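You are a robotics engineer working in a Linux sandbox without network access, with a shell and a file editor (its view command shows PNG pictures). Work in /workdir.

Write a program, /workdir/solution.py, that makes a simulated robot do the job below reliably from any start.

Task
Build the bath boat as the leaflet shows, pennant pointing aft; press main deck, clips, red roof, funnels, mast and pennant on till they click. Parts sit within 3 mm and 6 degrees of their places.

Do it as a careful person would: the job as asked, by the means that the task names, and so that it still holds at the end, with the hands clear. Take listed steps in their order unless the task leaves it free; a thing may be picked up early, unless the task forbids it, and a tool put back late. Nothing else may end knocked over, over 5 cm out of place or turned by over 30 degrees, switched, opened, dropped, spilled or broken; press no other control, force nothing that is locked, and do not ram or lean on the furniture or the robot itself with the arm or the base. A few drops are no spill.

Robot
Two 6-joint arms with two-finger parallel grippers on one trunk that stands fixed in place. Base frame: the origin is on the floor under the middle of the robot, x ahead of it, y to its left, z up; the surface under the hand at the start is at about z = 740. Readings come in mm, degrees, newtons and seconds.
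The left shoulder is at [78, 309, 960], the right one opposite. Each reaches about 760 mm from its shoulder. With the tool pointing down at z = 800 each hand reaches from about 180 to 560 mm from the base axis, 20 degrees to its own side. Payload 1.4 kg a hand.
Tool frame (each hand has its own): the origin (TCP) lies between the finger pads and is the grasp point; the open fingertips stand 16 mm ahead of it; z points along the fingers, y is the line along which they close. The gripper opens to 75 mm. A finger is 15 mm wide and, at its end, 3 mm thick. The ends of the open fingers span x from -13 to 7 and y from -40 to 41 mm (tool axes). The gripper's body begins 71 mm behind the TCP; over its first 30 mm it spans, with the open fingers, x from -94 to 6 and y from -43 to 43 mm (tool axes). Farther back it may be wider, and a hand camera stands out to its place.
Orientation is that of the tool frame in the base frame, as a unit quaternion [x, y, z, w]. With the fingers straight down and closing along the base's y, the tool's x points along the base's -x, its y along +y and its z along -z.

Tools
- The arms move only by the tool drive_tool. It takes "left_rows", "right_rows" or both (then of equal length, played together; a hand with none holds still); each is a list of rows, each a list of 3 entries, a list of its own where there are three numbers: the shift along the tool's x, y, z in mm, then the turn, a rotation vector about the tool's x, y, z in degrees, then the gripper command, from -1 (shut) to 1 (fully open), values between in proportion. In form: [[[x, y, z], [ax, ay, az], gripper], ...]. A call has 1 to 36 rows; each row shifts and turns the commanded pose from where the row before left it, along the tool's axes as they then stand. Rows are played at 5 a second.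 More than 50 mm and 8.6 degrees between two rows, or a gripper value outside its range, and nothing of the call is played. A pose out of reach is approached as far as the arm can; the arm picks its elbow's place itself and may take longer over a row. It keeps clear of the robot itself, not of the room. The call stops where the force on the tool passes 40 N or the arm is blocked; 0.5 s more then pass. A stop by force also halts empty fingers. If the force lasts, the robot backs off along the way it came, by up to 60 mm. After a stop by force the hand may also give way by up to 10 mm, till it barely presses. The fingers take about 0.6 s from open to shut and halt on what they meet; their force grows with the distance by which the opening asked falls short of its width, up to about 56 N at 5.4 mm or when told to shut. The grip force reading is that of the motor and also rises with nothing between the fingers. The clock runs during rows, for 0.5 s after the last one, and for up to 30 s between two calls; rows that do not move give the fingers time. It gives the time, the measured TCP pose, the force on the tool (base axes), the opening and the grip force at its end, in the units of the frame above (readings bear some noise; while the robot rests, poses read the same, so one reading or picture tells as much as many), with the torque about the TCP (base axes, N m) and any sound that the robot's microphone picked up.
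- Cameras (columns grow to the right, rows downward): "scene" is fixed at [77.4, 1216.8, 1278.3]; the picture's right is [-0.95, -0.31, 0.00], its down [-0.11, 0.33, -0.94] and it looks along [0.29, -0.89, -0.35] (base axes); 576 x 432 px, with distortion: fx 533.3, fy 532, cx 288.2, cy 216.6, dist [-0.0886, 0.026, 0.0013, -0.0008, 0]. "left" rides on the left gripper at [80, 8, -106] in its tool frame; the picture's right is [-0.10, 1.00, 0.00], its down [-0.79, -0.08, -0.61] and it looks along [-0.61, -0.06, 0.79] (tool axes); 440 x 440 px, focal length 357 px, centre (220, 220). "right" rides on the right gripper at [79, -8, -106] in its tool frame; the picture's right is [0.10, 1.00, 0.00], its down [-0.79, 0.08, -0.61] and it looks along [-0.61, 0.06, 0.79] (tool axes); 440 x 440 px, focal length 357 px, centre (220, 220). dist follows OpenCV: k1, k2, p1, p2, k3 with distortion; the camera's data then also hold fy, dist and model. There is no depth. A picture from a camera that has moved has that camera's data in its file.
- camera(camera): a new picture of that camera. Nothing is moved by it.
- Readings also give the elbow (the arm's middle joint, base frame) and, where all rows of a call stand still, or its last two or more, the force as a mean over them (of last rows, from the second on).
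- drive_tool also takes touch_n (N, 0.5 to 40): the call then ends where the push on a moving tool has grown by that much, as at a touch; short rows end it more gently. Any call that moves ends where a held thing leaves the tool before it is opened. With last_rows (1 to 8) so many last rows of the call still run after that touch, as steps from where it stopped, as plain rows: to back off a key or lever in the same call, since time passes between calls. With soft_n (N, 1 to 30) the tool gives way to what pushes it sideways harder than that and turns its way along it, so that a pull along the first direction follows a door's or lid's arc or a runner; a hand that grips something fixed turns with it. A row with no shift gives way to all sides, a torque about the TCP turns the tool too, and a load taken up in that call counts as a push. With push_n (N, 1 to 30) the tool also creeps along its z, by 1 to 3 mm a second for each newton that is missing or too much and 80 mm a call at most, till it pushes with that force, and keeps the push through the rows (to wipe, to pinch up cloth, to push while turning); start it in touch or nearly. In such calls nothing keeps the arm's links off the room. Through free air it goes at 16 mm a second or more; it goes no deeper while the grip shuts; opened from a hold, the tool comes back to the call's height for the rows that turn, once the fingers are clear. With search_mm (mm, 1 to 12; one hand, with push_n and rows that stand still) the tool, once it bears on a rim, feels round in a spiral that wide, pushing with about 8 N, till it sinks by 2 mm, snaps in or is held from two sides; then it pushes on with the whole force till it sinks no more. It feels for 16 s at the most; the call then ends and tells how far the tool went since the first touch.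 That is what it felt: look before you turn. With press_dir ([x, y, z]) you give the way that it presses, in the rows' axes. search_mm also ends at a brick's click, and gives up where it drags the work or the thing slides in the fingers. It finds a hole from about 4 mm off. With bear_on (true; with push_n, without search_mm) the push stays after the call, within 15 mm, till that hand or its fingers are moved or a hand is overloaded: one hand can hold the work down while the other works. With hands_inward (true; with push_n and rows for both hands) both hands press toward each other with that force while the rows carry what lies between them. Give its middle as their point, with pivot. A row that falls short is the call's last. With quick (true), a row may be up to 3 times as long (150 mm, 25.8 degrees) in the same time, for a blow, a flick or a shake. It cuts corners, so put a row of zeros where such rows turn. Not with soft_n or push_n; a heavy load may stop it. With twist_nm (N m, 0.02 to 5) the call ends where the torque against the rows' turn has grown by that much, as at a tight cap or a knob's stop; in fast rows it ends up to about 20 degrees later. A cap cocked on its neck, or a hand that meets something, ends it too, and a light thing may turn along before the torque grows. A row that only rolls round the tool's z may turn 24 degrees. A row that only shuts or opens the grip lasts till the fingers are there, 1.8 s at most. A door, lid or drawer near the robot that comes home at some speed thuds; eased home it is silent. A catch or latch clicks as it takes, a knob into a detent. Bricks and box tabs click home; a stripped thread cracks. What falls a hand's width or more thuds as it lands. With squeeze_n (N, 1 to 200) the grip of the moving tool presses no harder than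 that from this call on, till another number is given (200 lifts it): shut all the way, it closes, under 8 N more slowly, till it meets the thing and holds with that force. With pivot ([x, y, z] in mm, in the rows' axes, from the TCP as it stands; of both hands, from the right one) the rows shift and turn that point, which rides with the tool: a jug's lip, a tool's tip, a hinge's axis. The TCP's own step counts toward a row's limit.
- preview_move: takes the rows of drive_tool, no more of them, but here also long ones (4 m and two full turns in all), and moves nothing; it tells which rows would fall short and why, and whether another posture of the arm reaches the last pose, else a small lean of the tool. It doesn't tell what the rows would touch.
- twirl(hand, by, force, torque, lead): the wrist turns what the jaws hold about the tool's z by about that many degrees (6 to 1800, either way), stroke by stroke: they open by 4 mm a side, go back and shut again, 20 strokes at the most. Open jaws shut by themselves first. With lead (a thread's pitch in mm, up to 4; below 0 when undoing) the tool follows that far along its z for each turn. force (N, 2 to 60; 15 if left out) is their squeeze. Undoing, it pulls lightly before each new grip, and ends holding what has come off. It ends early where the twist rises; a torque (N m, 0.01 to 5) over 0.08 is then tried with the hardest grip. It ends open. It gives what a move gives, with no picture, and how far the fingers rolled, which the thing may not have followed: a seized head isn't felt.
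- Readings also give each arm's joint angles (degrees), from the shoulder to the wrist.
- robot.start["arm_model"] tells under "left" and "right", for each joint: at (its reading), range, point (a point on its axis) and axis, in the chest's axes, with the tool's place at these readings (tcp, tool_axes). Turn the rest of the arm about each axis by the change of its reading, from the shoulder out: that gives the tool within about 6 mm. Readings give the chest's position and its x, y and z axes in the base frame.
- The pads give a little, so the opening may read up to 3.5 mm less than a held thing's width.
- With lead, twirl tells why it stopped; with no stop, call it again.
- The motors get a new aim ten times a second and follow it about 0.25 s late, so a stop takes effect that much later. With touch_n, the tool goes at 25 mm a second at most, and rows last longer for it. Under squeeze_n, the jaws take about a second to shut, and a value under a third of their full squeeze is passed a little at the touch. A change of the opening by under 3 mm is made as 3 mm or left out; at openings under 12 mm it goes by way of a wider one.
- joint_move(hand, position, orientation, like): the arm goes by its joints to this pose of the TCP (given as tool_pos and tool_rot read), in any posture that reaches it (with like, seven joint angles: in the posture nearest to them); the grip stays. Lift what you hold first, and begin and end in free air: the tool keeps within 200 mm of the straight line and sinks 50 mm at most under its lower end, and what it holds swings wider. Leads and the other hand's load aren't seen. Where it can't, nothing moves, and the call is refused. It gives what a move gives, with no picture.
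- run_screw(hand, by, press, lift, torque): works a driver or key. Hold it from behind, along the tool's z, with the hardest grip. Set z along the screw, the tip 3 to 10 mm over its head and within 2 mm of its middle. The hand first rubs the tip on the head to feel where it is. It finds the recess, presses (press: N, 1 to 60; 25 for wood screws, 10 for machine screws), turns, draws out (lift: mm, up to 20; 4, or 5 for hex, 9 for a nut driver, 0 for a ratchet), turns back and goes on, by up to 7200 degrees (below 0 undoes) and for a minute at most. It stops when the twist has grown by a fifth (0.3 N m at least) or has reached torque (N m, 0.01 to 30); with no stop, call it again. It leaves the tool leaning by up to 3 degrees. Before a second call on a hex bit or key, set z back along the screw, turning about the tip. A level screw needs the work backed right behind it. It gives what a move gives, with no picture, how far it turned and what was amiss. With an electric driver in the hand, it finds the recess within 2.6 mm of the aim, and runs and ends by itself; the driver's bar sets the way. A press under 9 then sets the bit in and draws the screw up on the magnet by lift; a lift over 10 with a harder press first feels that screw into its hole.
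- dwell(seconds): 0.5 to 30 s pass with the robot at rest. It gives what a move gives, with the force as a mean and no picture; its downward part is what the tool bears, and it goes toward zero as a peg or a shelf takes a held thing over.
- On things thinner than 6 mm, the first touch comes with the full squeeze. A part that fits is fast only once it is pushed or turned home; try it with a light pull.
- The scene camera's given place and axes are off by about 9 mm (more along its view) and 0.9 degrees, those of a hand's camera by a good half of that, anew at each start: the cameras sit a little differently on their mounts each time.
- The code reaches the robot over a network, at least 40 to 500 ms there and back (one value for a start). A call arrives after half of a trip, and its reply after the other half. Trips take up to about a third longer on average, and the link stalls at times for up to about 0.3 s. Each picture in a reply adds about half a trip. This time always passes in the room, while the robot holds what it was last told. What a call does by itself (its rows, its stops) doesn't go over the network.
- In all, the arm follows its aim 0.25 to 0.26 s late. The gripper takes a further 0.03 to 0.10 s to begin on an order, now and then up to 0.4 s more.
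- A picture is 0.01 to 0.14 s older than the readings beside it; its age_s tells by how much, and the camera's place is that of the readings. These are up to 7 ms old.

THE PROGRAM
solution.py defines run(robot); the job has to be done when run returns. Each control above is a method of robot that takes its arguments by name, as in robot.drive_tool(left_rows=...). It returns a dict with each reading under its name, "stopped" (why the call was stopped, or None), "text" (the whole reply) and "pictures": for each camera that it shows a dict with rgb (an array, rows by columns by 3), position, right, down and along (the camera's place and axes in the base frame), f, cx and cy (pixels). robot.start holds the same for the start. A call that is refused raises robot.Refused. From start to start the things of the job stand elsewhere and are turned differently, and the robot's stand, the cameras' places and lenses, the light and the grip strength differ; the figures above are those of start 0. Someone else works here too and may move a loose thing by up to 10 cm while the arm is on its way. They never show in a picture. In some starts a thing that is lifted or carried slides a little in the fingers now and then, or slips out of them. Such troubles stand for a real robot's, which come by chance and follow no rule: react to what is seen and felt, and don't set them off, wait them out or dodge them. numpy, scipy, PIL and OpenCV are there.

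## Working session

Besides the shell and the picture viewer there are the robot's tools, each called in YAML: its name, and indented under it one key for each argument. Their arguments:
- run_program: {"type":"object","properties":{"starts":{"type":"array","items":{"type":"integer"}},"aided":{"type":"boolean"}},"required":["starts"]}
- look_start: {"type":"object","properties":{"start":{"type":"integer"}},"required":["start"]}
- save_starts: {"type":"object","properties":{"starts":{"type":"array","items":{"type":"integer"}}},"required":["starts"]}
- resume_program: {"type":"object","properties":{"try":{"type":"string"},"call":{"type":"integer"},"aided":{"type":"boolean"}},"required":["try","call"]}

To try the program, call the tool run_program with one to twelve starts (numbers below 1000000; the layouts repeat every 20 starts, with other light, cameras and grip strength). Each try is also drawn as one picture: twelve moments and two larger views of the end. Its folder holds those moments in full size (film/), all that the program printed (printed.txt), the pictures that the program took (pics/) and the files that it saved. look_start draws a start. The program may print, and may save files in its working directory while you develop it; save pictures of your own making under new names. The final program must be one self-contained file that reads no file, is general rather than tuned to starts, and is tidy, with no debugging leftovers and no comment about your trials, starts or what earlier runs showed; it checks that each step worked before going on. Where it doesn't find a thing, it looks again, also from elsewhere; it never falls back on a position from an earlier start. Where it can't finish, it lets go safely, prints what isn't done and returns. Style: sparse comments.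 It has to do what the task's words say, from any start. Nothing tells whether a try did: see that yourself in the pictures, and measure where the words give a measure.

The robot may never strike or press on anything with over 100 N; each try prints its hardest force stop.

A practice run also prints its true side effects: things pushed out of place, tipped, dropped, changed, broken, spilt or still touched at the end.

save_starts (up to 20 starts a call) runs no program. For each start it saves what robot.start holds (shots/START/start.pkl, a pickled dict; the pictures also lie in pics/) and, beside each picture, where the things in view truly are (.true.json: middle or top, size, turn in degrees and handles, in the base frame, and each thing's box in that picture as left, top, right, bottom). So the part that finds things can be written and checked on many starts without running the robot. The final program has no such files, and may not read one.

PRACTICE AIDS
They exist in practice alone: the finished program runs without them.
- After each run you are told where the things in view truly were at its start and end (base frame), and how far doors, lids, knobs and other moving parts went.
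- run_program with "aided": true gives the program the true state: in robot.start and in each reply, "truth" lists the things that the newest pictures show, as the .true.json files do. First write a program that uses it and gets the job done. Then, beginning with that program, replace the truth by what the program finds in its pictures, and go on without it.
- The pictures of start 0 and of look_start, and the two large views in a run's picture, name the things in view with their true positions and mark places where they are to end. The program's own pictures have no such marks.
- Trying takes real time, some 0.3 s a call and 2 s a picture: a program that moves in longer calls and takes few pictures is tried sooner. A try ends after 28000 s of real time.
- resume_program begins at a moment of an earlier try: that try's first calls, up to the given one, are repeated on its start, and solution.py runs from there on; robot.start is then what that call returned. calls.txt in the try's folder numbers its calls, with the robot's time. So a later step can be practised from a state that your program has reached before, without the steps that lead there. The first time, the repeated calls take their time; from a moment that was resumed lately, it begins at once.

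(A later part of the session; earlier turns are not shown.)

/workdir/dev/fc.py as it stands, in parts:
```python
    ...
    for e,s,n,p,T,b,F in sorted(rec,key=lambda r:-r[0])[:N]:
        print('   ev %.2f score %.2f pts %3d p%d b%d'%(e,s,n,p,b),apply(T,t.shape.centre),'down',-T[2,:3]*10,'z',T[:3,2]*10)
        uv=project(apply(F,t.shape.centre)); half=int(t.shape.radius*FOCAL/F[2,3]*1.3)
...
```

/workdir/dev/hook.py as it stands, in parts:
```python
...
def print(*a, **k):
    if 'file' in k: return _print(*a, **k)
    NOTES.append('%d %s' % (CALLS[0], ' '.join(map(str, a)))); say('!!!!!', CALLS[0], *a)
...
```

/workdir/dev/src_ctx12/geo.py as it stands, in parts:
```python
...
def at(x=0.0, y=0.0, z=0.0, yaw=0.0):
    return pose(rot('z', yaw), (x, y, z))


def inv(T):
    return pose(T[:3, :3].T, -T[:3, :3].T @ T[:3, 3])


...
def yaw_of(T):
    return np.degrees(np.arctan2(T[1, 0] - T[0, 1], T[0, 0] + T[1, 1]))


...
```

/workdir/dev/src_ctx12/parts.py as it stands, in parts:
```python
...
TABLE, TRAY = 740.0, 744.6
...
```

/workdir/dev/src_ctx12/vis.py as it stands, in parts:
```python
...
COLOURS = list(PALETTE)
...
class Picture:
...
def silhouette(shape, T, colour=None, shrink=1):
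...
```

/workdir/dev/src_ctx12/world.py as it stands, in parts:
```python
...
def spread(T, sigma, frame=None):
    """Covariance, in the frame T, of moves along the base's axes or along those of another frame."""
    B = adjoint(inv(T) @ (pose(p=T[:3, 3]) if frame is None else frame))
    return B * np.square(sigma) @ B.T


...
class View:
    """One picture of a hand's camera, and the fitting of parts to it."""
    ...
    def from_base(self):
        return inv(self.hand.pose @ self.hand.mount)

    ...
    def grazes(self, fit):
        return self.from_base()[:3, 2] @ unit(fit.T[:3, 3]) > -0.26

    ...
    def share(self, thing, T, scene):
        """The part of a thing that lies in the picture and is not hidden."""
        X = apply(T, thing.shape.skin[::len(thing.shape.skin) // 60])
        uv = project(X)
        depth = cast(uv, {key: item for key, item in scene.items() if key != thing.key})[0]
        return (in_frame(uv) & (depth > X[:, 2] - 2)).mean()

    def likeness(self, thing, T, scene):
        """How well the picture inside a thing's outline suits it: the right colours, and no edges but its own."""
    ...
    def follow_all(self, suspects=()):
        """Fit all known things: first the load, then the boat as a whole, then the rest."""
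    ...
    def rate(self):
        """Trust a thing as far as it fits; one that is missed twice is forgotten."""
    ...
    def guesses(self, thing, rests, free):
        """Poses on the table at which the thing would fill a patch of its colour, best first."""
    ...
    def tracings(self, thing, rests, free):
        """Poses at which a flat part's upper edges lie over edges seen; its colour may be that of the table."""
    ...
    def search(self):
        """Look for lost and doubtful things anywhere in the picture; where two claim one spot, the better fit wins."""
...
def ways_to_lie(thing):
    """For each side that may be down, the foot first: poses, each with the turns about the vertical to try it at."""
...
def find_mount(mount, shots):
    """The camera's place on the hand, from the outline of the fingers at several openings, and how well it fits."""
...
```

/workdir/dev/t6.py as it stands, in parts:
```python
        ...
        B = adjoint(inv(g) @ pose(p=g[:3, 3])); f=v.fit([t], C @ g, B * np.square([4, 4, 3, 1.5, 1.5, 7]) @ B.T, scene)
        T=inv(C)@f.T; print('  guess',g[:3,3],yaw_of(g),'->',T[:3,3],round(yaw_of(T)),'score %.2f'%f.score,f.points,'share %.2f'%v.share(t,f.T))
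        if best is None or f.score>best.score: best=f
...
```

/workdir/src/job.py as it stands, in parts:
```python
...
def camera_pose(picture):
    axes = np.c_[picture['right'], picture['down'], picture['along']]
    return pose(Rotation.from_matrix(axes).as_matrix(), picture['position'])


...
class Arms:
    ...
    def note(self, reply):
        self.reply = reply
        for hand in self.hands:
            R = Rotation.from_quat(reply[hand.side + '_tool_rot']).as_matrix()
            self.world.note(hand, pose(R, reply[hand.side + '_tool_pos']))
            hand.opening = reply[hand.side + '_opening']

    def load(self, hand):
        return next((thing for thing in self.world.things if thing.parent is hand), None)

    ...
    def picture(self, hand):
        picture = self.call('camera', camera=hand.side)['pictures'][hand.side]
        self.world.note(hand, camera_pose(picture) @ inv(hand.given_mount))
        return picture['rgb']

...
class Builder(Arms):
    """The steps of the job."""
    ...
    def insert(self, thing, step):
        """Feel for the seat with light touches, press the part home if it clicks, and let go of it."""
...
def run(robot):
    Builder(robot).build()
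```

run_program:
  starts: [93,94,95,96,97,98,99,100]

```text
start 93: the program ran to its end; ended at 973 s after 681 calls; force stops 0; side effects: none; picture: runs/053_start93/film.png
truly, at the start (base frame, mm): boat hull middle [531.0, 55.0, 762.0], turned -91.0 degrees; clockwork motor middle [418.0, 364.0, 757.0], turned -89.0 degrees; paddle wheel middle [448.0, 272.0, 775.0], turned -89.0 degrees; saloon cabin middle [493.0, 451.0, 760.0], turned -89.0 degrees; sun deck middle [654.0, -166.0, 757.0], turned -89.0 degrees; wheelhouse middle [656.0, -261.0, 758.0], turned -89.0 degrees; life ring middle [583.0, -337.0, 749.0], turned -89.0 degrees; funnel crown middle [503.0, -149.0, 752.0], turned -89.0 degrees; funnel crown middle [505.0, -209.0, 752.0], turned -89.0 degrees; blue sailor middle [436.0, -331.0, 767.0], turned -88.0 degrees; green sailor middle [432.0, -161.0, 767.0], turned -89.0 degrees; orange sailor middle [434.0, -246.0, 767.0], turned -88.0 degrees; boat deck middle [623.0, 367.0, 755.0], turned -89.0 degrees; axle clip middle [525.0, 386.0, 756.0], turned -89.0 degrees; axle clip middle [527.0, 326.0, 756.0], turned -89.0 degrees; wheelhouse roof middle [658.0, -336.0, 751.0], turned -89.0 degrees
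truly, at the end (base frame, mm): boat hull middle [358.0, 45.0, 762.0], turned -90.0 degrees; paddle wheel middle [357.0, 172.0, 770.0], turned -89.0 degrees; saloon cabin middle [358.0, 56.0, 794.0], turned -90.0 degrees; sun deck middle [359.0, 57.0, 816.0], turned -90.0 degrees; wheelhouse middle [360.0, 37.0, 829.0], turned -90.0 degrees; life ring middle [358.0, 79.0, 820.0], turned -113.0 degrees; funnel crown middle [330.0, -9.0, 842.0], turned -85.0 degrees; funnel crown middle [387.0, -10.0, 842.0], turned -89.0 degrees; blue sailor middle [330.0, 121.0, 801.0], turned -88.0 degrees; green sailor middle [386.0, 122.0, 801.0], turned -89.0 degrees; orange sailor middle [357.0, -42.0, 801.0], turned -88.0 degrees; boat deck middle [358.0, 24.0, 785.0], turned -90.0 degrees; axle clip middle [317.0, 172.0, 784.0], turned -90.0 degrees; axle clip middle [397.0, 173.0, 784.0], turned -89.0 degrees; wheelhouse roof middle [360.0, 37.0, 843.0], turned -91.0 degrees; funnel middle [330.0, -10.0, 812.0], turned -88.0 degrees
Trouble: the fingers missed the crown
The boat is built.

start 94: the program ran to its end; ended at 1267 s after 762 calls; force stops 0; side effects: none; picture: runs/053_start94/film.png
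truly, at the start (base frame, mm): boat hull middle [517.0, 65.0, 762.0], turned -89.0 degrees; ballast weight middle [423.0, 450.0, 755.0], turned -90.0 degrees; clockwork motor middle [423.0, 365.0, 757.0], turned -90.0 degrees; paddle wheel middle [450.0, 272.0, 775.0], turned -90.0 degrees; saloon cabin middle [500.0, 450.0, 760.0], turned -90.0 degrees; sun deck middle [645.0, -170.0, 757.0], turned -90.0 degrees; wheelhouse middle [645.0, -265.0, 758.0], turned -90.0 degrees; life ring middle [570.0, -340.0, 749.0], turned -90.0 degrees; funnel crown middle [495.0, -150.0, 752.0], turned -90.0 degrees; funnel crown middle [495.0, -210.0, 752.0], turned -90.0 degrees; blue sailor middle [423.0, -330.0, 767.0], turned -90.0 degrees; green sailor middle [423.0, -160.0, 767.0], turned -90.0 degrees; orange sailor middle [423.0, -245.0, 767.0], turned -90.0 degrees; boat deck middle [627.0, 363.0, 755.0], turned -90.0 degrees; axle clip middle [530.0, 385.0, 756.0], turned -90.0 degrees; axle clip middle [530.0, 325.0, 756.0], turned -90.0 degrees
truly, at the end (base frame, mm): boat hull middle [366.0, 48.0, 762.0], turned -90.0 degrees; paddle wheel middle [366.0, 175.0, 770.0], turned -90.0 degrees; saloon cabin middle [366.0, 59.0, 794.0], turned -90.0 degrees; sun deck middle [367.0, 60.0, 816.0], turned -90.0 degrees; wheelhouse middle [368.0, 40.0, 829.0], turned -90.0 degrees; life ring middle [367.0, 83.0, 820.0], turned -89.0 degrees; funnel crown middle [338.0, -6.0, 842.0], turned -90.0 degrees; funnel crown middle [394.0, -7.0, 842.0], turned -90.0 degrees; blue sailor middle [338.0, 124.0, 801.0], turned -91.0 degrees; green sailor middle [394.0, 124.0, 801.0], turned -88.0 degrees; orange sailor middle [367.0, -38.0, 801.0], turned -89.0 degrees; boat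 deck middle [366.0, 27.0, 785.0], turned -90.0 degrees; axle clip middle [406.0, 176.0, 784.0], turned -90.0 degrees; axle clip middle [326.0, 175.0, 784.0], turned -90.0 degrees; wheelhouse roof middle [367.0, 40.0, 843.0], turned -90.0 degrees; funnel middle [338.0, -6.0, 812.0], turned -90.0 degrees
Trouble: the ballast slipped out of the fingers
The boat is built.

start 95: the program ran to its end; ended at 917 s after 667 calls; force stops 0; side effects: none; picture: runs/053_start95/film.png
truly, at the start (base frame, mm): boat hull middle [526.0, 52.0, 762.0], turned -93.0 degrees; ballast weight middle [422.0, 447.0, 755.0], turned -90.0 degrees; clockwork motor middle [422.0, 362.0, 757.0], turned -90.0 degrees; paddle wheel middle [449.0, 269.0, 775.0], turned -90.0 degrees; saloon cabin middle [499.0, 447.0, 760.0], turned -90.0 degrees; sun deck middle [644.0, -173.0, 757.0], turned -90.0 degrees; wheelhouse middle [645.0, -268.0, 758.0], turned -90.0 degrees; life ring middle [570.0, -343.0, 749.0], turned -90.0 degrees; funnel crown middle [494.0, -153.0, 752.0], turned -90.0 degrees; funnel crown middle [494.0, -213.0, 752.0], turned -90.0 degrees; blue sailor middle [422.0, -334.0, 767.0], turned -90.0 degrees; green sailor middle [422.0, -164.0, 767.0], turned -90.0 degrees; orange sailor middle [422.0, -249.0, 767.0], turned -90.0 degrees; boat deck middle [626.0, 360.0, 755.0], turned -90.0 degrees; axle clip middle [529.0, 382.0, 756.0], turned -90.0 degrees; axle clip middle [529.0, 322.0, 756.0], turned -90.0 degrees
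truly, at the end (base frame, mm): boat hull middle [369.0, 50.0, 762.0], turned -91.0 degrees; paddle wheel middle [373.0, 177.0, 770.0], turned -92.0 degrees; saloon cabin middle [370.0, 61.0, 794.0], turned -92.0 degrees; sun deck middle [370.0, 61.0, 816.0], turned -92.0 degrees; wheelhouse middle [370.0, 41.0, 829.0], turned -92.0 degrees; life ring middle [370.0, 83.0, 820.0], turned -86.0 degrees; funnel crown middle [340.0, -4.0, 842.0], turned -92.0 degrees; funnel crown middle [396.0, -6.0, 842.0], turned -91.0 degrees; blue sailor middle [343.0, 126.0, 801.0], turned -92.0 degrees; green sailor middle [400.0, 126.0, 801.0], turned -87.0 degrees; orange sailor middle [367.0, -36.0, 801.0], turned -92.0 degrees; boat deck middle [369.0, 29.0, 785.0], turned -91.0 degrees; axle clip middle [332.0, 178.0, 784.0], turned -91.0 degrees; axle clip middle [412.0, 176.0, 784.0], turned -91.0 degrees; wheelhouse roof middle [370.0, 41.0, 843.0], turned -92.0 degrees; funnel middle [340.0, -4.0, 812.0], turned -92.0 degrees
The boat is built.

start 96: the program ran to its end; ended at 2992 s after 690 calls; force stops 0; side effects: none; picture: runs/053_start96/film.png
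truly, at the start (base frame, mm): boat hull middle [518.0, 57.0, 762.0], turned -90.0 degrees; ballast weight middle [405.0, 449.0, 755.0], turned -89.0 degrees; clockwork motor middle [406.0, 364.0, 757.0], turned -89.0 degrees; paddle wheel middle [434.0, 272.0, 775.0], turned -89.0 degrees; saloon cabin middle [482.0, 450.0, 760.0], turned -89.0 degrees; sun deck middle [634.0, -169.0, 757.0], turned -89.0 degrees; wheelhouse middle [635.0, -264.0, 758.0], turned -89.0 degrees; life ring middle [561.0, -339.0, 749.0], turned -89.0 degrees; funnel crown middle [484.0, -150.0, 752.0], turned -89.0 degrees; funnel crown middle [484.0, -210.0, 752.0], turned -89.0 degrees; blue sailor middle [413.0, -331.0, 767.0], turned -89.0 degrees; green sailor middle [412.0, -161.0, 767.0], turned -89.0 degrees; orange sailor middle [412.0, -246.0, 767.0], turned -89.0 degrees; boat deck middle [610.0, 365.0, 755.0], turned -89.0 degrees; axle clip middle [513.0, 385.0, 756.0], turned -89.0 degrees; axle clip middle [513.0, 325.0, 756.0], turned -89.0 degrees
truly, at the end (base frame, mm): boat hull middle [358.0, 51.0, 762.0], turned -89.0 degrees; ballast weight middle [359.0, 16.0, 755.0], turned -89.0 degrees; clockwork motor middle [357.0, 105.0, 757.0], turned -90.0 degrees; paddle wheel middle [434.0, 272.0, 775.0], turned -89.0 degrees; saloon cabin middle [482.0, 450.0, 760.0], turned -89.0 degrees; sun deck middle [634.0, -169.0, 757.0], turned -89.0 degrees; wheelhouse middle [635.0, -264.0, 758.0], turned -89.0 degrees; life ring middle [561.0, -339.0, 749.0], turned -89.0 degrees; funnel crown middle [484.0, -150.0, 752.0], turned -89.0 degrees; funnel crown middle [484.0, -210.0, 752.0], turned -89.0 degrees; blue sailor middle [413.0, -331.0, 767.0], turned -89.0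 degrees; green sailor middle [412.0, -161.0, 767.0], turned -89.0 degrees; orange sailor middle [412.0, -246.0, 767.0], turned -89.0 degrees; boat deck middle [610.0, 365.0, 755.0], turned -89.0 degrees; axle clip middle [513.0, 325.0, 756.0], turned -89.0 degrees; wheelhouse roof middle [636.0, -339.0, 751.0], turned -89.0 degrees
Trouble: the deck is not to be seen
Trouble: the deck is not to be seen
Trouble: the deck is not to be seen
Trouble: the deck is not to be seen
Trouble: the deck is not to be seen
Trouble: the deck is not to be seen
Trouble: the deck is not to be seen
Not done: the deck is not fitted, the wheel is not fitted, the port clip is not fitted, the starboard clip is not fitted, the cabin is not fitted, the sun deck is not fitted, the life ring is not fitted, the wheelhouse is not fitted, the roof is not fitted, the orange sailor is not fitted, the green sailor is not fitted, the blue sailor is not fitted, the mast is not fitted, the port funnel is not fitted, the starboard funnel is not fitted, the pennant is not fitted, the port crown is not fitted, the starboard crown is not fitted

start 97: the program ran to its end; ended at 1040 s after 707 calls; force stops 0; side effects: none; picture: runs/053_start97/film.png
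truly, at the start (base frame, mm): boat hull middle [561.0, 54.0, 762.0], turned -83.0 degrees; ballast weight middle [423.0, 450.0, 755.0], turned -90.0 degrees; clockwork motor middle [423.0, 365.0, 757.0], turned -90.0 degrees; paddle wheel middle [450.0, 272.0, 775.0], turned -90.0 degrees; saloon cabin middle [500.0, 450.0, 760.0], turned -90.0 degrees; sun deck middle [645.0, -170.0, 757.0], turned -90.0 degrees; wheelhouse middle [645.0, -265.0, 758.0], turned -90.0 degrees; life ring middle [570.0, -340.0, 749.0], turned -90.0 degrees; funnel crown middle [495.0, -150.0, 752.0], turned -90.0 degrees; funnel crown middle [495.0, -210.0, 752.0], turned -90.0 degrees; blue sailor middle [423.0, -330.0, 767.0], turned -90.0 degrees; green sailor middle [423.0, -160.0, 767.0], turned -90.0 degrees; orange sailor middle [423.0, -245.0, 767.0], turned -90.0 degrees; boat deck middle [627.0, 363.0, 755.0], turned -90.0 degrees; axle clip middle [530.0, 385.0, 756.0], turned -90.0 degrees; axle clip middle [530.0, 325.0, 756.0], turned -90.0 degrees
truly, at the end (base frame, mm): boat hull middle [354.0, 44.0, 762.0], turned -90.0 degrees; paddle wheel middle [354.0, 171.0, 770.0], turned -90.0 degrees; saloon cabin middle [355.0, 55.0, 794.0], turned -90.0 degrees; sun deck middle [355.0, 55.0, 816.0], turned -90.0 degrees; wheelhouse middle [356.0, 36.0, 829.0], turned -90.0 degrees; life ring middle [356.0, 78.0, 820.0], turned -117.0 degrees; funnel crown middle [383.0, -10.0, 842.0], turned -89.0 degrees; funnel crown middle [327.0, -11.0, 842.0], turned -105.0 degrees; blue sailor middle [326.0, 120.0, 801.0], turned -90.0 degrees; green sailor middle [382.0, 120.0, 801.0], turned -89.0 degrees; orange sailor middle [355.0, -42.0, 801.0], turned -89.0 degrees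; boat deck middle [354.0, 23.0, 785.0], turned -90.0 degrees; axle clip middle [313.0, 171.0, 784.0], turned -89.0 degrees; axle clip middle [393.0, 172.0, 784.0], turned -89.0 degrees; wheelhouse roof middle [356.0, 36.0, 843.0], turned -90.0 degrees; funnel middle [327.0, -11.0, 812.0], turned -89.0 degrees
Trouble: the crown is not where it was
The boat is built.

start 98: the program ran to its end; ended at 991 s after 690 calls; force stops 0; side effects: none; picture: runs/053_start98/film.png
truly, at the start (base frame, mm): boat hull middle [514.0, 57.0, 762.0], turned -86.0 degrees; ballast weight middle [438.0, 450.0, 755.0], turned -91.0 degrees; clockwork motor middle [437.0, 365.0, 757.0], turned -91.0 degrees; paddle wheel middle [463.0, 272.0, 775.0], turned -91.0 degrees; saloon cabin middle [515.0, 449.0, 760.0], turned -91.0 degrees; sun deck middle [653.0, -173.0, 757.0], turned -91.0 degrees; wheelhouse middle [652.0, -268.0, 758.0], turned -91.0 degrees; life ring middle [577.0, -342.0, 749.0], turned -91.0 degrees; funnel crown middle [504.0, -151.0, 752.0], turned -91.0 degrees; funnel crown middle [503.0, -211.0, 752.0], turned -91.0 degrees; blue sailor middle [429.0, -331.0, 767.0], turned -91.0 degrees; green sailor middle [431.0, -161.0, 767.0], turned -91.0 degrees; orange sailor middle [430.0, -246.0, 767.0], turned -91.0 degrees; boat deck middle [641.0, 361.0, 755.0], turned -91.0 degrees; axle clip middle [544.0, 383.0, 756.0], turned -91.0 degrees; axle clip middle [544.0, 323.0, 756.0], turned -91.0 degrees
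truly, at the end (base frame, mm): boat hull middle [364.0, 46.0, 762.0], turned -89.0 degrees; paddle wheel middle [361.0, 174.0, 770.0], turned -89.0 degrees; saloon cabin middle [364.0, 56.0, 794.0], turned -89.0 degrees; sun deck middle [365.0, 56.0, 816.0], turned -89.0 degrees; wheelhouse middle [366.0, 37.0, 829.0], turned -89.0 degrees; life ring middle [364.0, 79.0, 820.0], turned -89.0 degrees; funnel crown middle [393.0, -8.0, 842.0], turned -90.0 degrees; funnel crown middle [337.0, -9.0, 842.0], turned -90.0 degrees; blue sailor middle [335.0, 122.0, 801.0], turned -90.0 degrees; green sailor middle [391.0, 123.0, 801.0], turned -90.0 degrees; orange sailor middle [366.0, -40.0, 801.0], turned -89.0 degrees; boat deck middle [364.0, 25.0, 785.0], turned -89.0 degrees; axle clip middle [322.0, 173.0, 784.0], turned -90.0 degrees; axle clip middle [402.0, 174.0, 784.0], turned -88.0 degrees; wheelhouse roof middle [366.0, 37.0, 843.0], turned -90.0 degrees; funnel middle [337.0, -9.0, 812.0], turned -90.0 degrees
The boat is built.

start 99: the program ran to its end; ended at 1004 s after 711 calls; force stops 0; side effects: none; picture: runs/053_start99/film.png
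truly, at the start (base frame, mm): boat hull middle [516.0, 52.0, 762.0], turned -90.0 degrees; ballast weight middle [424.0, 448.0, 755.0], turned -89.0 degrees; clockwork motor middle [425.0, 363.0, 757.0], turned -89.0 degrees; paddle wheel middle [454.0, 271.0, 775.0], turned -89.0 degrees; saloon cabin middle [501.0, 449.0, 760.0], turned -89.0 degrees; sun deck middle [655.0, -168.0, 757.0], turned -89.0 degrees; wheelhouse middle [657.0, -263.0, 758.0], turned -89.0 degrees; life ring middle [583.0, -340.0, 749.0], turned -89.0 degrees; funnel crown middle [505.0, -151.0, 752.0], turned -89.0 degrees; funnel crown middle [506.0, -211.0, 752.0], turned -89.0 degrees; blue sailor middle [435.0, -332.0, 767.0], turned -89.0 degrees; green sailor middle [433.0, -162.0, 767.0], turned -89.0 degrees; orange sailor middle [434.0, -247.0, 767.0], turned -89.0 degrees; boat deck middle [630.0, 365.0, 755.0], turned -89.0 degrees; axle clip middle [532.0, 385.0, 756.0], turned -89.0 degrees; axle clip middle [533.0, 325.0, 756.0], turned -89.0 degrees
truly, at the end (base frame, mm): boat hull middle [348.0, 49.0, 762.0], turned -90.0 degrees; paddle wheel middle [348.0, 176.0, 770.0], turned -90.0 degrees; saloon cabin middle [348.0, 60.0, 794.0], turned -89.0 degrees; sun deck middle [349.0, 59.0, 816.0], turned -89.0 degrees; wheelhouse middle [349.0, 39.0, 829.0], turned -88.0 degrees; life ring middle [348.0, 81.0, 820.0], turned -89.0 degrees; funnel crown middle [321.0, -5.0, 842.0], turned -90.0 degrees; funnel crown middle [377.0, -5.0, 842.0], turned -89.0 degrees; blue sailor middle [319.0, 125.0, 801.0], turned -88.0 degrees; green sailor middle [376.0, 127.0, 801.0], turned -89.0 degrees; orange sailor middle [348.0, -37.0, 801.0], turned -90.0 degrees; boat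 deck middle [348.0, 28.0, 785.0], turned -90.0 degrees; axle clip middle [307.0, 177.0, 784.0], turned -90.0 degrees; axle clip middle [387.0, 177.0, 784.0], turned -89.0 degrees; wheelhouse roof middle [349.0, 39.0, 843.0], turned -88.0 degrees; funnel middle [321.0, -5.0, 812.0], turned -89.0 degrees
Trouble: the ballast is not where it was
Trouble: the ballast is not where it was
The boat is built.

start 100: the program ran to its end; ended at 1183 s after 701 calls; force stops 0; side effects: none; picture: runs/053_start100/film.png
truly, at the start (base frame, mm): boat hull middle [522.0, 53.0, 762.0], turned -91.0 degrees; ballast weight middle [423.0, 450.0, 755.0], turned -90.0 degrees; clockwork motor middle [423.0, 365.0, 757.0], turned -90.0 degrees; paddle wheel middle [450.0, 272.0, 775.0], turned -90.0 degrees; saloon cabin middle [500.0, 450.0, 760.0], turned -90.0 degrees; sun deck middle [645.0, -170.0, 757.0], turned -90.0 degrees; wheelhouse middle [645.0, -265.0, 758.0], turned -90.0 degrees; life ring middle [570.0, -340.0, 749.0], turned -90.0 degrees; funnel crown middle [495.0, -150.0, 752.0], turned -90.0 degrees; funnel crown middle [495.0, -210.0, 752.0], turned -90.0 degrees; blue sailor middle [423.0, -330.0, 767.0], turned -90.0 degrees; green sailor middle [423.0, -160.0, 767.0], turned -90.0 degrees; orange sailor middle [423.0, -245.0, 767.0], turned -90.0 degrees; boat deck middle [627.0, 363.0, 755.0], turned -90.0 degrees; axle clip middle [530.0, 385.0, 756.0], turned -90.0 degrees; axle clip middle [530.0, 325.0, 756.0], turned -90.0 degrees
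truly, at the end (base frame, mm): boat hull middle [359.0, 50.0, 762.0], turned -89.0 degrees; saloon cabin middle [359.0, 61.0, 794.0], turned -89.0 degrees; sun deck middle [360.0, 61.0, 816.0], turned -89.0 degrees; wheelhouse middle [361.0, 42.0, 829.0], turned -89.0 degrees; life ring middle [359.0, 84.0, 820.0], turned -118.0 degrees; funnel crown middle [388.0, -5.0, 842.0], turned -90.0 degrees; funnel crown middle [332.0, -6.0, 842.0], turned -90.0 degrees; blue sailor middle [330.0, 125.0, 801.0], turned -90.0 degrees; green sailor middle [386.0, 126.0, 801.0], turned -89.0 degrees; orange sailor middle [360.0, -36.0, 801.0], turned -88.0 degrees; boat deck middle [359.0, 29.0, 785.0], turned -89.0 degrees; axle clip middle [317.0, 176.0, 784.0], turned -89.0 degrees; axle clip middle [397.0, 178.0, 784.0], turned -88.0 degrees; wheelhouse roof middle [361.0, 42.0, 843.0], turned -90.0 degrees; funnel middle [332.0, -5.0, 812.0], turned -90.0 degrees; funnel middle [388.0, -5.0, 812.0], turned -90.0 degrees
Trouble: the fingers missed the deck
The boat is built.
```

```bash
cd /workdir; cp solution.py dev/final_053.py; ls runs/053_start96 ; ls runs/053_start96/pics | head -50 | tr '\n' ' '; ls runs/053_start96/pics | wc -l; head -45 runs/053_start96/calls.txt | cut -c1-100; cat runs/053_start96/pics/$(ls runs/053_start96/pics | grep json | sed -n 15p)
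```

```text
calls.txt
film
film.png
pics
printed.txt
solution.py
000_left.json 000_left.png 000_right.json 000_right.png 000_scene.json 000_scene.png 003_left.json 003_left.png 006_left.json 006_left.png 008_left.json 008_left.png 012_right.json 012_right.png 014_right.json 014_right.png 016_right.json 016_right.png 020_right.json 020_right.png 023_right.json 023_right.png 024_right.json 024_right.png 027_right.json 027_right.png 029_right.json 029_right.png 033_left.json 033_left.png 036_left.json 036_left.png 039_left.json 039_left.png 042_left.json 042_left.png 045_left.json 045_left.png 048_left.json 048_left.png 051_left.json 051_left.png 055_left.json 055_left.png 065_left.json 065_left.png 068_left.json 068_left.png 070_left.json 070_left.png 538
1 2.0 s drive_tool
2 3.3 s drive_tool
3 3.5 s camera
4 5.0 s drive_tool
5 5.2 s camera
6 6.6 s drive_tool
7 6.8 s camera
8 9.4 s drive_tool
9 10.7 s drive_tool
10 10.9 s camera
11 12.3 s drive_tool
12 12.6 s camera
13 14.0 s drive_tool
14 14.2 s camera
15 16.4 s drive_tool
16 18.3 s drive_tool
17 18.5 s camera
18 25.1 s drive_tool
19 25.3 s camera
20 25.9 s camera
21 30.6 s drive_tool
22 30.8 s camera
23 34.9 s drive_tool
24 35.1 s camera
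25 40.0 s drive_tool
26 41.9 s drive_tool
27 42.1 s camera
28 49.0 s drive_tool
29 49.2 s camera
30 54.7 s drive_tool
31 54.9 s camera
32 60.0 s drive_tool
33 60.1 s camera
34 69.1 s drive_tool
35 69.3 s camera
36 76.5 s drive_tool
37 76.7 s camera
38 82.3 s drive_tool
39 82.6 s camera
40 88.7 s drive_tool
41 91.0 s drive_tool
42 91.2 s camera
43 96.0 s drive_tool
44 97.7 s drive_tool
45 101.0 s drive_tool
{"position": [339.1, 412.2, 973.0], "right": [-0.2137, 0.9769, 0.0058], "down": [0.6575, 0.1394, 0.7405], "along": [0.7225, 0.1621, -0.6721], "f": 356.8, "cx": 220.0, "cy": 220.0, "age_s": 0.035}
```

```bash
cd /workdir; python3 - <<'E'
from PIL import Image
import glob
fs=sorted(glob.glob('runs/053_start96/pics/*_left.png'))
print([f.split('/')[-1][:3] for f in fs][:60])
sel=[f for f in fs if f.split('/')[-1][:3] in ('036','039')]+[f for f in fs if 125<int(f.split('/')[-1][:3])][:4]
im=Image.new('RGB',(1320,880))
for k,f in enumerate(sel): im.paste(Image.open(f).rotate(180),(k%3*440,k//3*440))
im.save('/tmp/m.png'); print(sel)
E
```

```text
['000', '003', '006', '008', '033', '036', '039', '042', '045', '048', '051', '055', '065', '068', '070', '074', '080', '083', '085', '088', '096', '103', '106', '108', '111', '115', '117', '120', '122', '129', '134', '137', '139', '146', '149', '151', '152', '155', '165', '167', '177', '184', '191', '198', '208', '210', '212', '215', '224', '230', '233', '235', '237', '244', '246', '249', '251', '260', '262', '271']
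['runs/053_start96/pics/036_left.png', 'runs/053_start96/pics/039_left.png', 'runs/053_start96/pics/129_left.png', 'runs/053_start96/pics/134_left.png', 'runs/053_start96/pics/137_left.png', 'runs/053_start96/pics/139_left.png']
```

View /tmp/m.png

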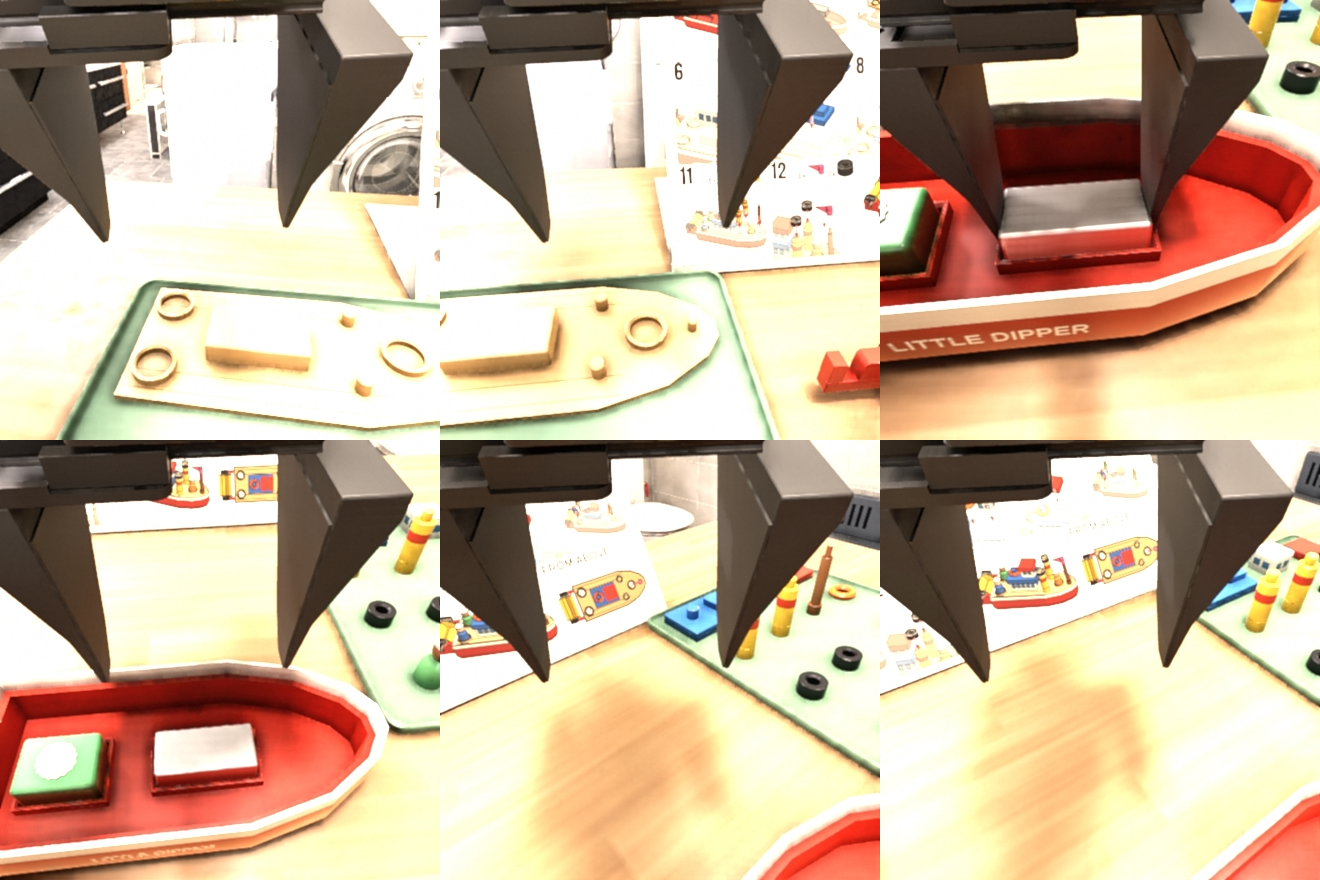

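save_starts:
  starts: [96]

```text
shots/96: start.pkl, pics/000_scene.true.json, pics/000_right.true.json, pics/000_left.true.json
```

```bash
cd /workdir; cat dev/t8.py; ls shots | tr '\n' ' '; ls runs | sed 's/_start.*//' | uniq -c | tr '\n' ' '
```

```text
"""t8.py runs... : replays the survey looks through the tracker and compares the result with the known layout"""
import sys; sys.path.insert(0,'/workdir/src'); sys.path.insert(0,'/workdir/dev')
import collections,time,os
from dbg import *
opt=dict(a.split('=') for a in sys.argv[1:] if '=' in a); runs=sorted(os.path.basename(d) for a in sys.argv[1:] if '=' not in a for d in glob.glob(f'/workdir/runs/{a}*' if '_' not in a else f'/workdir/runs/{a}'))
NOM=[('motor',423,365),('ballast',423,450),('deck',627,363),('wheel',450,272),('clip',530,385),('clip',530,325),('cabin',500,450),('sun deck',645,-170),('life ring',570,-340),('wheelhouse',645,-265),('roof',645,-340),('orange sailor',423,-245),('green sailor',423,-160),('blue sailor',423,-330),('mast',570,-275),('funnel',570,-150),('funnel',570,-210),('pennant',495,-310),('crown',495,-150),('crown',495,-210)]
def layout(run):
    T={}
    for call,L in pickle.load(open(f'/workdir/runs/{run}/truth.pkl','rb')):
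        for t in (L['things'] if isinstance(L,dict) else L):
            if call<34: T.setdefault(t['name'],t)
    h=T['boat hull']; out=[('hull',at(*h['centre'][:2],TABLE,h['yaw']))]
    F={s:at(*T[n]['centre'][:2],0,T[n]['yaw']+90)@at(-x,-y) for s,n,x,y in ((1,'clockwork motor',423,365),(-1,'life ring',570,-340))}
    return out+[(k,F[np.sign(y)]@at(x,y,STAND_HEIGHT.get(k,TRAY),-90)) for k,x,y in NOM]
def replay(run,n=9):
    W=World(); W.ev=0
    for i,l in [(i,l) for i,l in enumerate(load_log(run)) if 'C' in l][:n]:
        B=world_before(l); h=W.hands[l['side']]; b=B.hands[l['side']]; h.mount=b.mount
        W.note(h,b.read); h.opening=b.opening
        v=View(W,h,cv2.imdecode(l['rgb'],1)); v.follow_all(); W.ev+=sum(t.trust>0.6 for t in v.missed); v.rate(); v.search()
        if 'v' in opt: print(i,' '.join('%s:%d'%(t.key[:5],f.score*100) for t,f in v.seen.items()),'MISS',[t.key for t in v.missed])
    return W
def one(run):
    truth=layout(run); res=[]; t0=time.process_time(); W=replay(run); used=set()
    for k,T in truth:
        hit=[t for t in W.known() if t.trust and t.kind==k and norm((t.pose-T)[:2,3])<30 and abs(wrap(yaw_of(t.pose)-yaw_of(T),SYMMETRY.get(k,1)))<10]; used|=set(hit)
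        res.append((run,k,'ok' if hit else 'miss',hit[0].trust if hit else 0,norm((hit[0].pose-T)[:2,3]) if hit and k!='pennant' else np.nan))
    res+=[(run,t.kind,'false',t.trust,t.pose[:2,3].round(),round(yaw_of(t.pose))) for t in W.known() if t.trust and t not in used]
    return res,(time.process_time()-t0,W.ev)
if __name__=='__main__':
    from multiprocessing import Pool
    out=Pool(2).map(one,runs,1); R=[r for o,_ in out for r in o]; by=collections.defaultdict(list); nm=lambda r:r[1:3]+'_'+r.split('start')[1]
    for r in R: by[r[1]].append(r)
    for k,rs in sorted(by.items()):
        ok=[r[3] for r in rs if r[2]=='ok']; ms=[nm(r[0]) for r in rs if r[2]=='miss']
        if ms or 'all' in opt or any(r[2]=='false' for r in rs): print('%-14s ok %3d (min %.2f p50 %.2f) miss %2d %s'%(k,len(ok),*np.percentile(ok or [0],[0,50]),len(ms),' '.join(ms[:12])), *['FALSE %s %.2f %s %s'%(nm(r[0]),*r[3:]) for r in rs if r[2]=='false'][:5])
    print('miss',sum(r[2]=='miss' for r in R),'false',sum(r[2]=='false' for r in R),'ok',sum(r[2]=='ok' for r in R),'cpu/run %.0f, misses of trusted %.2f'%tuple(np.mean([t for _,t in out],0)),'err p50/90/max',np.nanpercentile([r[4] for r in R if r[2]=='ok'],[50,90,100]).round(1),'trust %.3f'%np.mean([r[3] for r in R if r[2]=='ok']))
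0 1 10 11 12 13 14 15 16 17 18 19 2 3 4 5 6 7 8 9 96       1 002       1 003       1 004       1 005       1 006       5 007       1 008       1 009       1 010       1 011       1 012       1 013       4 014      12 015       8 016       1 017       1 018       3 019       2 020       4 021       1 022       6 023       2 024       1 025       1 026       8 027       1 028       1 029       8 030       1 031       1 032       4 033       8 034       1 035       1 036       1 037       1 038       8 039       1 040       4 041       4 042       4 043       8 044       1 045       8 046       8 047       1 048       1 049       8 050       1 051       8 052       8 053 
```

```bash
cd /workdir; export OMP_NUM_THREADS=1 OPENBLAS_NUM_THREADS=1; cat > dev/rf.py <<'E'
"""helpers: replay the pictures of a run of the final build (needs shots/START/start.pkl)"""
import sys; sys.path.insert(0,'/workdir/src')
from job import *
import pickle,glob,json,os
from PIL import Image
np.set_printoptions(precision=2,suppress=True,linewidth=200)
def pics(run):
    for f in sorted(glob.glob(f'/workdir/runs/{run}/pics/*.png')):
        n,side=os.path.basename(f)[:-4].split('_')
        if int(n): yield int(n),side,np.array(Image.open(f).convert('RGB')),json.load(open(f[:-4]+'.json'))
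class Fake:
    def __init__(s,n): s.start=pickle.load(open(f'/workdir/shots/{n}/start.pkl','rb'))
def begin(run):
    b=Builder(Fake(run.split('start')[1])); P=list(pics(run))
    for k,hand in enumerate(b.hands):
        hand.mount,sc=find_mount(hand.given_mount,[(Picture(p[2]),o) for p,o in zip(P[3*k:3*k+3],(0,37.5,75))])
    return b,P[6:]
def view(b,p):
    h=b.world.hands[p[1]]; b.world.note(h,camera_pose(p[3])@inv(h.given_mount)); h.opening=75
    return View(b.world,h,p[2])
E
cat > /tmp/a.py <<'E'
import sys; sys.path.insert(0,'/workdir/dev')
from rf import *
b,P=begin('053_start96'); deck=b.world.things[3]
ims=[]
for p in P[:10]:
    v=view(b,p); v.follow_all(); v.rate()
    if p[0] in (33,36,39,42):
        scene=v.scene([deck]); free = 1 - np.max([silhouette(*item, shrink=2) for item in scene.values()], 0)
        G=v.guesses(deck,ways_to_lie(deck)[0],free); print(p[0],'guesses',[(g[:2,3].round(),round(yaw_of(g))) for g in G])
        G=v.tracings(deck,ways_to_lie(deck)[0],free)
        for g in G+[at(610,365,TRAY,-89)]:
            fit=v.fit([deck],v.from_base()@g,spread(g,(5,5,3,1.5,1.5,7)),scene)
            print('   tr',g[:3,3].round(),round(yaw_of(g)),'score %.2f'%fit.score,fit.points,'share %.2f'%v.share(deck,fit.T,scene),'like %.2f'%(v.likeness(deck,fit.T,scene) if fit.points else 0), 'grazes',v.grazes(fit))
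        ims.append(np.vstack([p[2][::-1,::-1],np.repeat((v.picture.like[COLOURS.index('tan')]*255).astype(np.uint8)[::-1,::-1,None],3,2)]))
    v.search(); print(p[0],p[1],' '.join('%s:%d'%(t.key[:5],f.score*100) for t,f in v.seen.items()))
Image.fromarray(np.hstack(ims[:3])).save('/tmp/m.png')
E
python3 /tmp/a.py
```

```text
20 right crown:90 crown:89 mast :84 penna:82 funne:80 life :85 roof :88 orang:64 balla:52
23 right mast :63 roof :96 life :80 wheel:74 clip :43
24 right mast :65 balla:41 wheel:80 roof :95 life :81 clip :47
27 right mast :53 wheel:82 funne:66 roof :85 sun d:86 funne:66
29 right sun d:87 mast :81 orang:65 penna:90 funne:78 funne:77 roof :88 crown:71 crown:87 life :76 hull :69 green:64
33 guesses [(array([407., 550.]), 170), (array([417., 548.]), -10), (array([398., 545.]), -160), (array([417., 572.]), -40), (array([691., 357.]), 90), (array([692., 393.]), 90), (array([692., 352.]), -100), (array([699., 359.]), 120), (array([690., 359.]), -70), (array([689., 385.]), -100), (array([677., 385.]), -70), (array([676., 385.]), 120)]
   tr [581. 357. 745.] -90 score 0.24 362 share 0.87 like 0.30 grazes False
   tr [583. 355. 745.] -85 score 0.17 375 share 0.89 like 0.30 grazes False
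   tr [579. 368. 745.] -95 score 0.16 374 share 0.89 like 0.30 grazes False
   tr [587. 386. 745.] 80 score 0.15 383 share 0.90 like 0.28 grazes False
   tr [610. 365. 745.] -89 score 0.13 341 share 0.85 like 0.32 grazes False
33 left balla:74
36 guesses [(array([704., 371.]), 90), (array([702., 315.]), -90), (array([706., 312.]), 100), (array([689., 364.]), -80), (array([511., 511.]), -40), (array([642., 387.]), 150), (array([594., 409.]), 160), (array([504., 509.]), 160), (array([600., 408.]), -10), (array([510., 527.]), 110), (array([502., 513.]), 0), (array([641., 382.]), -40), (array([658., 372.]), -30), (array([639., 400.]), -10), (array([523., 483.]), -50), (array([538., 464.]), -60)]
   tr [1074.  643.  745.] 10 score 0.13 247 share 1.00 like 0.19 grazes False
   tr [1056.  635.  745.] -160 score 0.15 224 share 1.00 like 0.14 grazes False
   tr [1068.  645.  745.] 5 score 0.15 239 share 0.95 like 0.19 grazes False
   tr [1076.  643.  745.] 15 score 0.13 236 share 1.00 like 0.18 grazes False
   tr [610. 365. 745.] -89 score 0.15 523 share 0.95 like 0.32 grazes False
36 left 
39 guesses [(array([557., 187.]), -180), (array([564., 185.]), 10), (array([563., 175.]), -20), (array([662., 326.]), -180), (array([595., 116.]), -90), (array([671., 338.]), 10), (array([656., 335.]), -150), (array([654., 330.]), -20), (array([628., 348.]), -20), (array([615., 327.]), -170), (array([628., 332.]), 10), (array([618., 355.]), 160)]
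   tr [711. 391. 745.] 90 score 0.20 351 share 0.90 like 0.70 grazes False
   tr [780. 330. 745.] 0 score 0.23 333 share 1.00 like 0.77 grazes False
   tr [954. 274. 745.] -5 score 0.10 290 share 1.00 like 0.33 grazes False
   tr [705. 399. 745.] 95 score 0.21 351 share 0.90 like 0.70 grazes False
   tr [610. 365. 745.] -89 score 0.60 391 share 0.82 like 0.57 grazes False
39 left hull :58
42 guesses [(array([465., 178.]), -180), (array([465., 176.]), 10), (array([436., 175.]), -160), (array([412., 171.]), 30), (array([723., 388.]), 90), (array([722., 377.]), -100), (array([701., 369.]), 110), (array([706., 366.]), -70)]
   tr [605. 361. 745.] -90 score 0.42 348 share 0.85 like 0.40 grazes False
   tr [605. 361. 745.] -85 score 0.42 351 share 0.85 like 0.40 grazes False
   tr [601. 361. 745.] -95 score 0.42 346 share 0.85 like 0.40 grazes False
   tr [605. 352. 745.] 90 score 0.18 324 share 0.87 like 0.27 grazes False
   tr [610. 365. 745.] -89 score 0.42 350 share 0.85 like 0.40 grazes False
42 left hull :59 balla:61 motor:84 clip :74 clip :73 wheel:55
45 left hull :55 sun d:65 funne:64 funne:71 wheel:60
```

View /tmp/m.png

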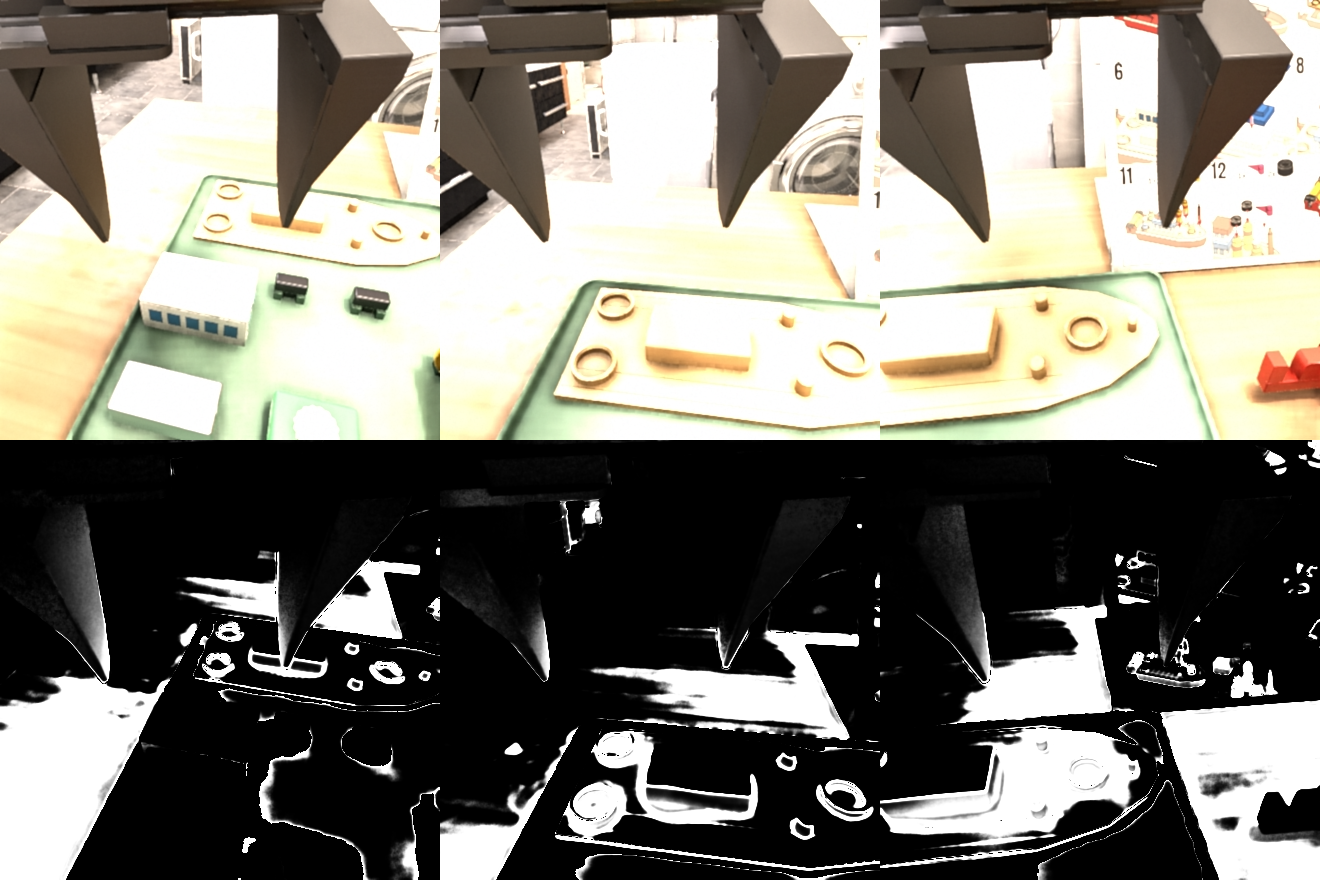

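save_starts:
  starts: [1000,1001,1002,1003,1004,1005,1006,1007,1008,1009,1010,1011,1012,1013,1014,1015,1016,1017,1018,1019]

```text
shots/1000: start.pkl, pics/000_scene.true.json, pics/000_right.true.json, pics/000_left.true.json
shots/1001: start.pkl, pics/000_scene.true.json, pics/000_right.true.json, pics/000_left.true.json
shots/1002: start.pkl, pics/000_scene.true.json, pics/000_right.true.json, pics/000_left.true.json
shots/1003: start.pkl, pics/000_scene.true.json, pics/000_right.true.json, pics/000_left.true.json
shots/1004: start.pkl, pics/000_scene.true.json, pics/000_right.true.json, pics/000_left.true.json
shots/1005: start.pkl, pics/000_scene.true.json, pics/000_right.true.json, pics/000_left.true.json
shots/1006: start.pkl, pics/000_scene.true.json, pics/000_right.true.json, pics/000_left.true.json
shots/1007: start.pkl, pics/000_scene.true.json, pics/000_right.true.json, pics/000_left.true.json
shots/1008: start.pkl, pics/000_scene.true.json, pics/000_right.true.json, pics/000_left.true.json
shots/1009: start.pkl, pics/000_scene.true.json, pics/000_right.true.json, pics/000_left.true.json
shots/1010: start.pkl, pics/000_scene.true.json, pics/000_right.true.json, pics/000_left.true.json
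shots/1011: start.pkl, pics/000_scene.true.json, pics/000_right.true.json, pics/000_left.true.json
shots/1012: start.pkl, pics/000_scene.true.json, pics/000_right.true.json, pics/000_left.true.json
shots/1013: start.pkl, pics/000_scene.true.json, pics/000_right.true.json, pics/000_left.true.json
shots/1014: start.pkl, pics/000_scene.true.json, pics/000_right.true.json, pics/000_left.true.json
shots/1015: start.pkl, pics/000_scene.true.json, pics/000_right.true.json, pics/000_left.true.json
shots/1016: start.pkl, pics/000_scene.true.json, pics/000_right.true.json, pics/000_left.true.json
shots/1017: start.pkl, pics/000_scene.true.json, pics/000_right.true.json, pics/000_left.true.json
shots/1018: start.pkl, pics/000_scene.true.json, pics/000_right.true.json, pics/000_left.true.json
shots/1019: start.pkl, pics/000_scene.true.json, pics/000_right.true.json, pics/000_left.true.json
```

save_starts:
  starts: [1020,1021,1022,1023,1024,1025,1026,1027,1028,1029,1030,1031,1032,1033,1034,1035,1036,1037,1038,1039]

```text
shots/1020: start.pkl, pics/000_scene.true.json, pics/000_right.true.json, pics/000_left.true.json
shots/1021: start.pkl, pics/000_scene.true.json, pics/000_right.true.json, pics/000_left.true.json
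shots/1022: start.pkl, pics/000_scene.true.json, pics/000_right.true.json, pics/000_left.true.json
shots/1023: start.pkl, pics/000_scene.true.json, pics/000_right.true.json, pics/000_left.true.json
shots/1024: start.pkl, pics/000_scene.true.json, pics/000_right.true.json, pics/000_left.true.json
shots/1025: start.pkl, pics/000_scene.true.json, pics/000_right.true.json, pics/000_left.true.json
shots/1026: start.pkl, pics/000_scene.true.json, pics/000_right.true.json, pics/000_left.true.json
shots/1027: start.pkl, pics/000_scene.true.json, pics/000_right.true.json, pics/000_left.true.json
shots/1028: start.pkl, pics/000_scene.true.json, pics/000_right.true.json, pics/000_left.true.json
shots/1029: start.pkl, pics/000_scene.true.json, pics/000_right.true.json, pics/000_left.true.json
shots/1030: start.pkl, pics/000_scene.true.json, pics/000_right.true.json, pics/000_left.true.json
shots/1031: start.pkl, pics/000_scene.true.json, pics/000_right.true.json, pics/000_left.true.json
shots/1032: start.pkl, pics/000_scene.true.json, pics/000_right.true.json, pics/000_left.true.json
shots/1033: start.pkl, pics/000_scene.true.json, pics/000_right.true.json, pics/000_left.true.json
shots/1034: start.pkl, pics/000_scene.true.json, pics/000_right.true.json, pics/000_left.true.json
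shots/1035: start.pkl, pics/000_scene.true.json, pics/000_right.true.json, pics/000_left.true.json
shots/1036: start.pkl, pics/000_scene.true.json, pics/000_right.true.json, pics/000_left.true.json
shots/1037: start.pkl, pics/000_scene.true.json, pics/000_right.true.json, pics/000_left.true.json
shots/1038: start.pkl, pics/000_scene.true.json, pics/000_right.true.json, pics/000_left.true.json
shots/1039: start.pkl, pics/000_scene.true.json, pics/000_right.true.json, pics/000_left.true.json
```

save_starts:
  starts: [1040,1041,1042,1043,1044,1045,1046,1047,1048,1049,1050,1051,1052,1053,1054,1055,1056,1057,1058,1059]

```text
shots/1040: start.pkl, pics/000_scene.true.json, pics/000_right.true.json, pics/000_left.true.json
shots/1041: start.pkl, pics/000_scene.true.json, pics/000_right.true.json, pics/000_left.true.json
shots/1042: start.pkl, pics/000_scene.true.json, pics/000_right.true.json, pics/000_left.true.json
shots/1043: start.pkl, pics/000_scene.true.json, pics/000_right.true.json, pics/000_left.true.json
shots/1044: start.pkl, pics/000_scene.true.json, pics/000_right.true.json, pics/000_left.true.json
shots/1045: start.pkl, pics/000_scene.true.json, pics/000_right.true.json, pics/000_left.true.json
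shots/1046: start.pkl, pics/000_scene.true.json, pics/000_right.true.json, pics/000_left.true.json
shots/1047: start.pkl, pics/000_scene.true.json, pics/000_right.true.json, pics/000_left.true.json
shots/1048: start.pkl, pics/000_scene.true.json, pics/000_right.true.json, pics/000_left.true.json
shots/1049: start.pkl, pics/000_scene.true.json, pics/000_right.true.json, pics/000_left.true.json
shots/1050: start.pkl, pics/000_scene.true.json, pics/000_right.true.json, pics/000_left.true.json
shots/1051: start.pkl, pics/000_scene.true.json, pics/000_right.true.json, pics/000_left.true.json
shots/1052: start.pkl, pics/000_scene.true.json, pics/000_right.true.json, pics/000_left.true.json
shots/1053: start.pkl, pics/000_scene.true.json, pics/000_right.true.json, pics/000_left.true.json
shots/1054: start.pkl, pics/000_scene.true.json, pics/000_right.true.json, pics/000_left.true.json
shots/1055: start.pkl, pics/000_scene.true.json, pics/000_right.true.json, pics/000_left.true.json
shots/1056: start.pkl, pics/000_scene.true.json, pics/000_right.true.json, pics/000_left.true.json
shots/1057: start.pkl, pics/000_scene.true.json, pics/000_right.true.json, pics/000_left.true.json
shots/1058: start.pkl, pics/000_scene.true.json, pics/000_right.true.json, pics/000_left.true.json
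shots/1059: start.pkl, pics/000_scene.true.json, pics/000_right.true.json, pics/000_left.true.json
```

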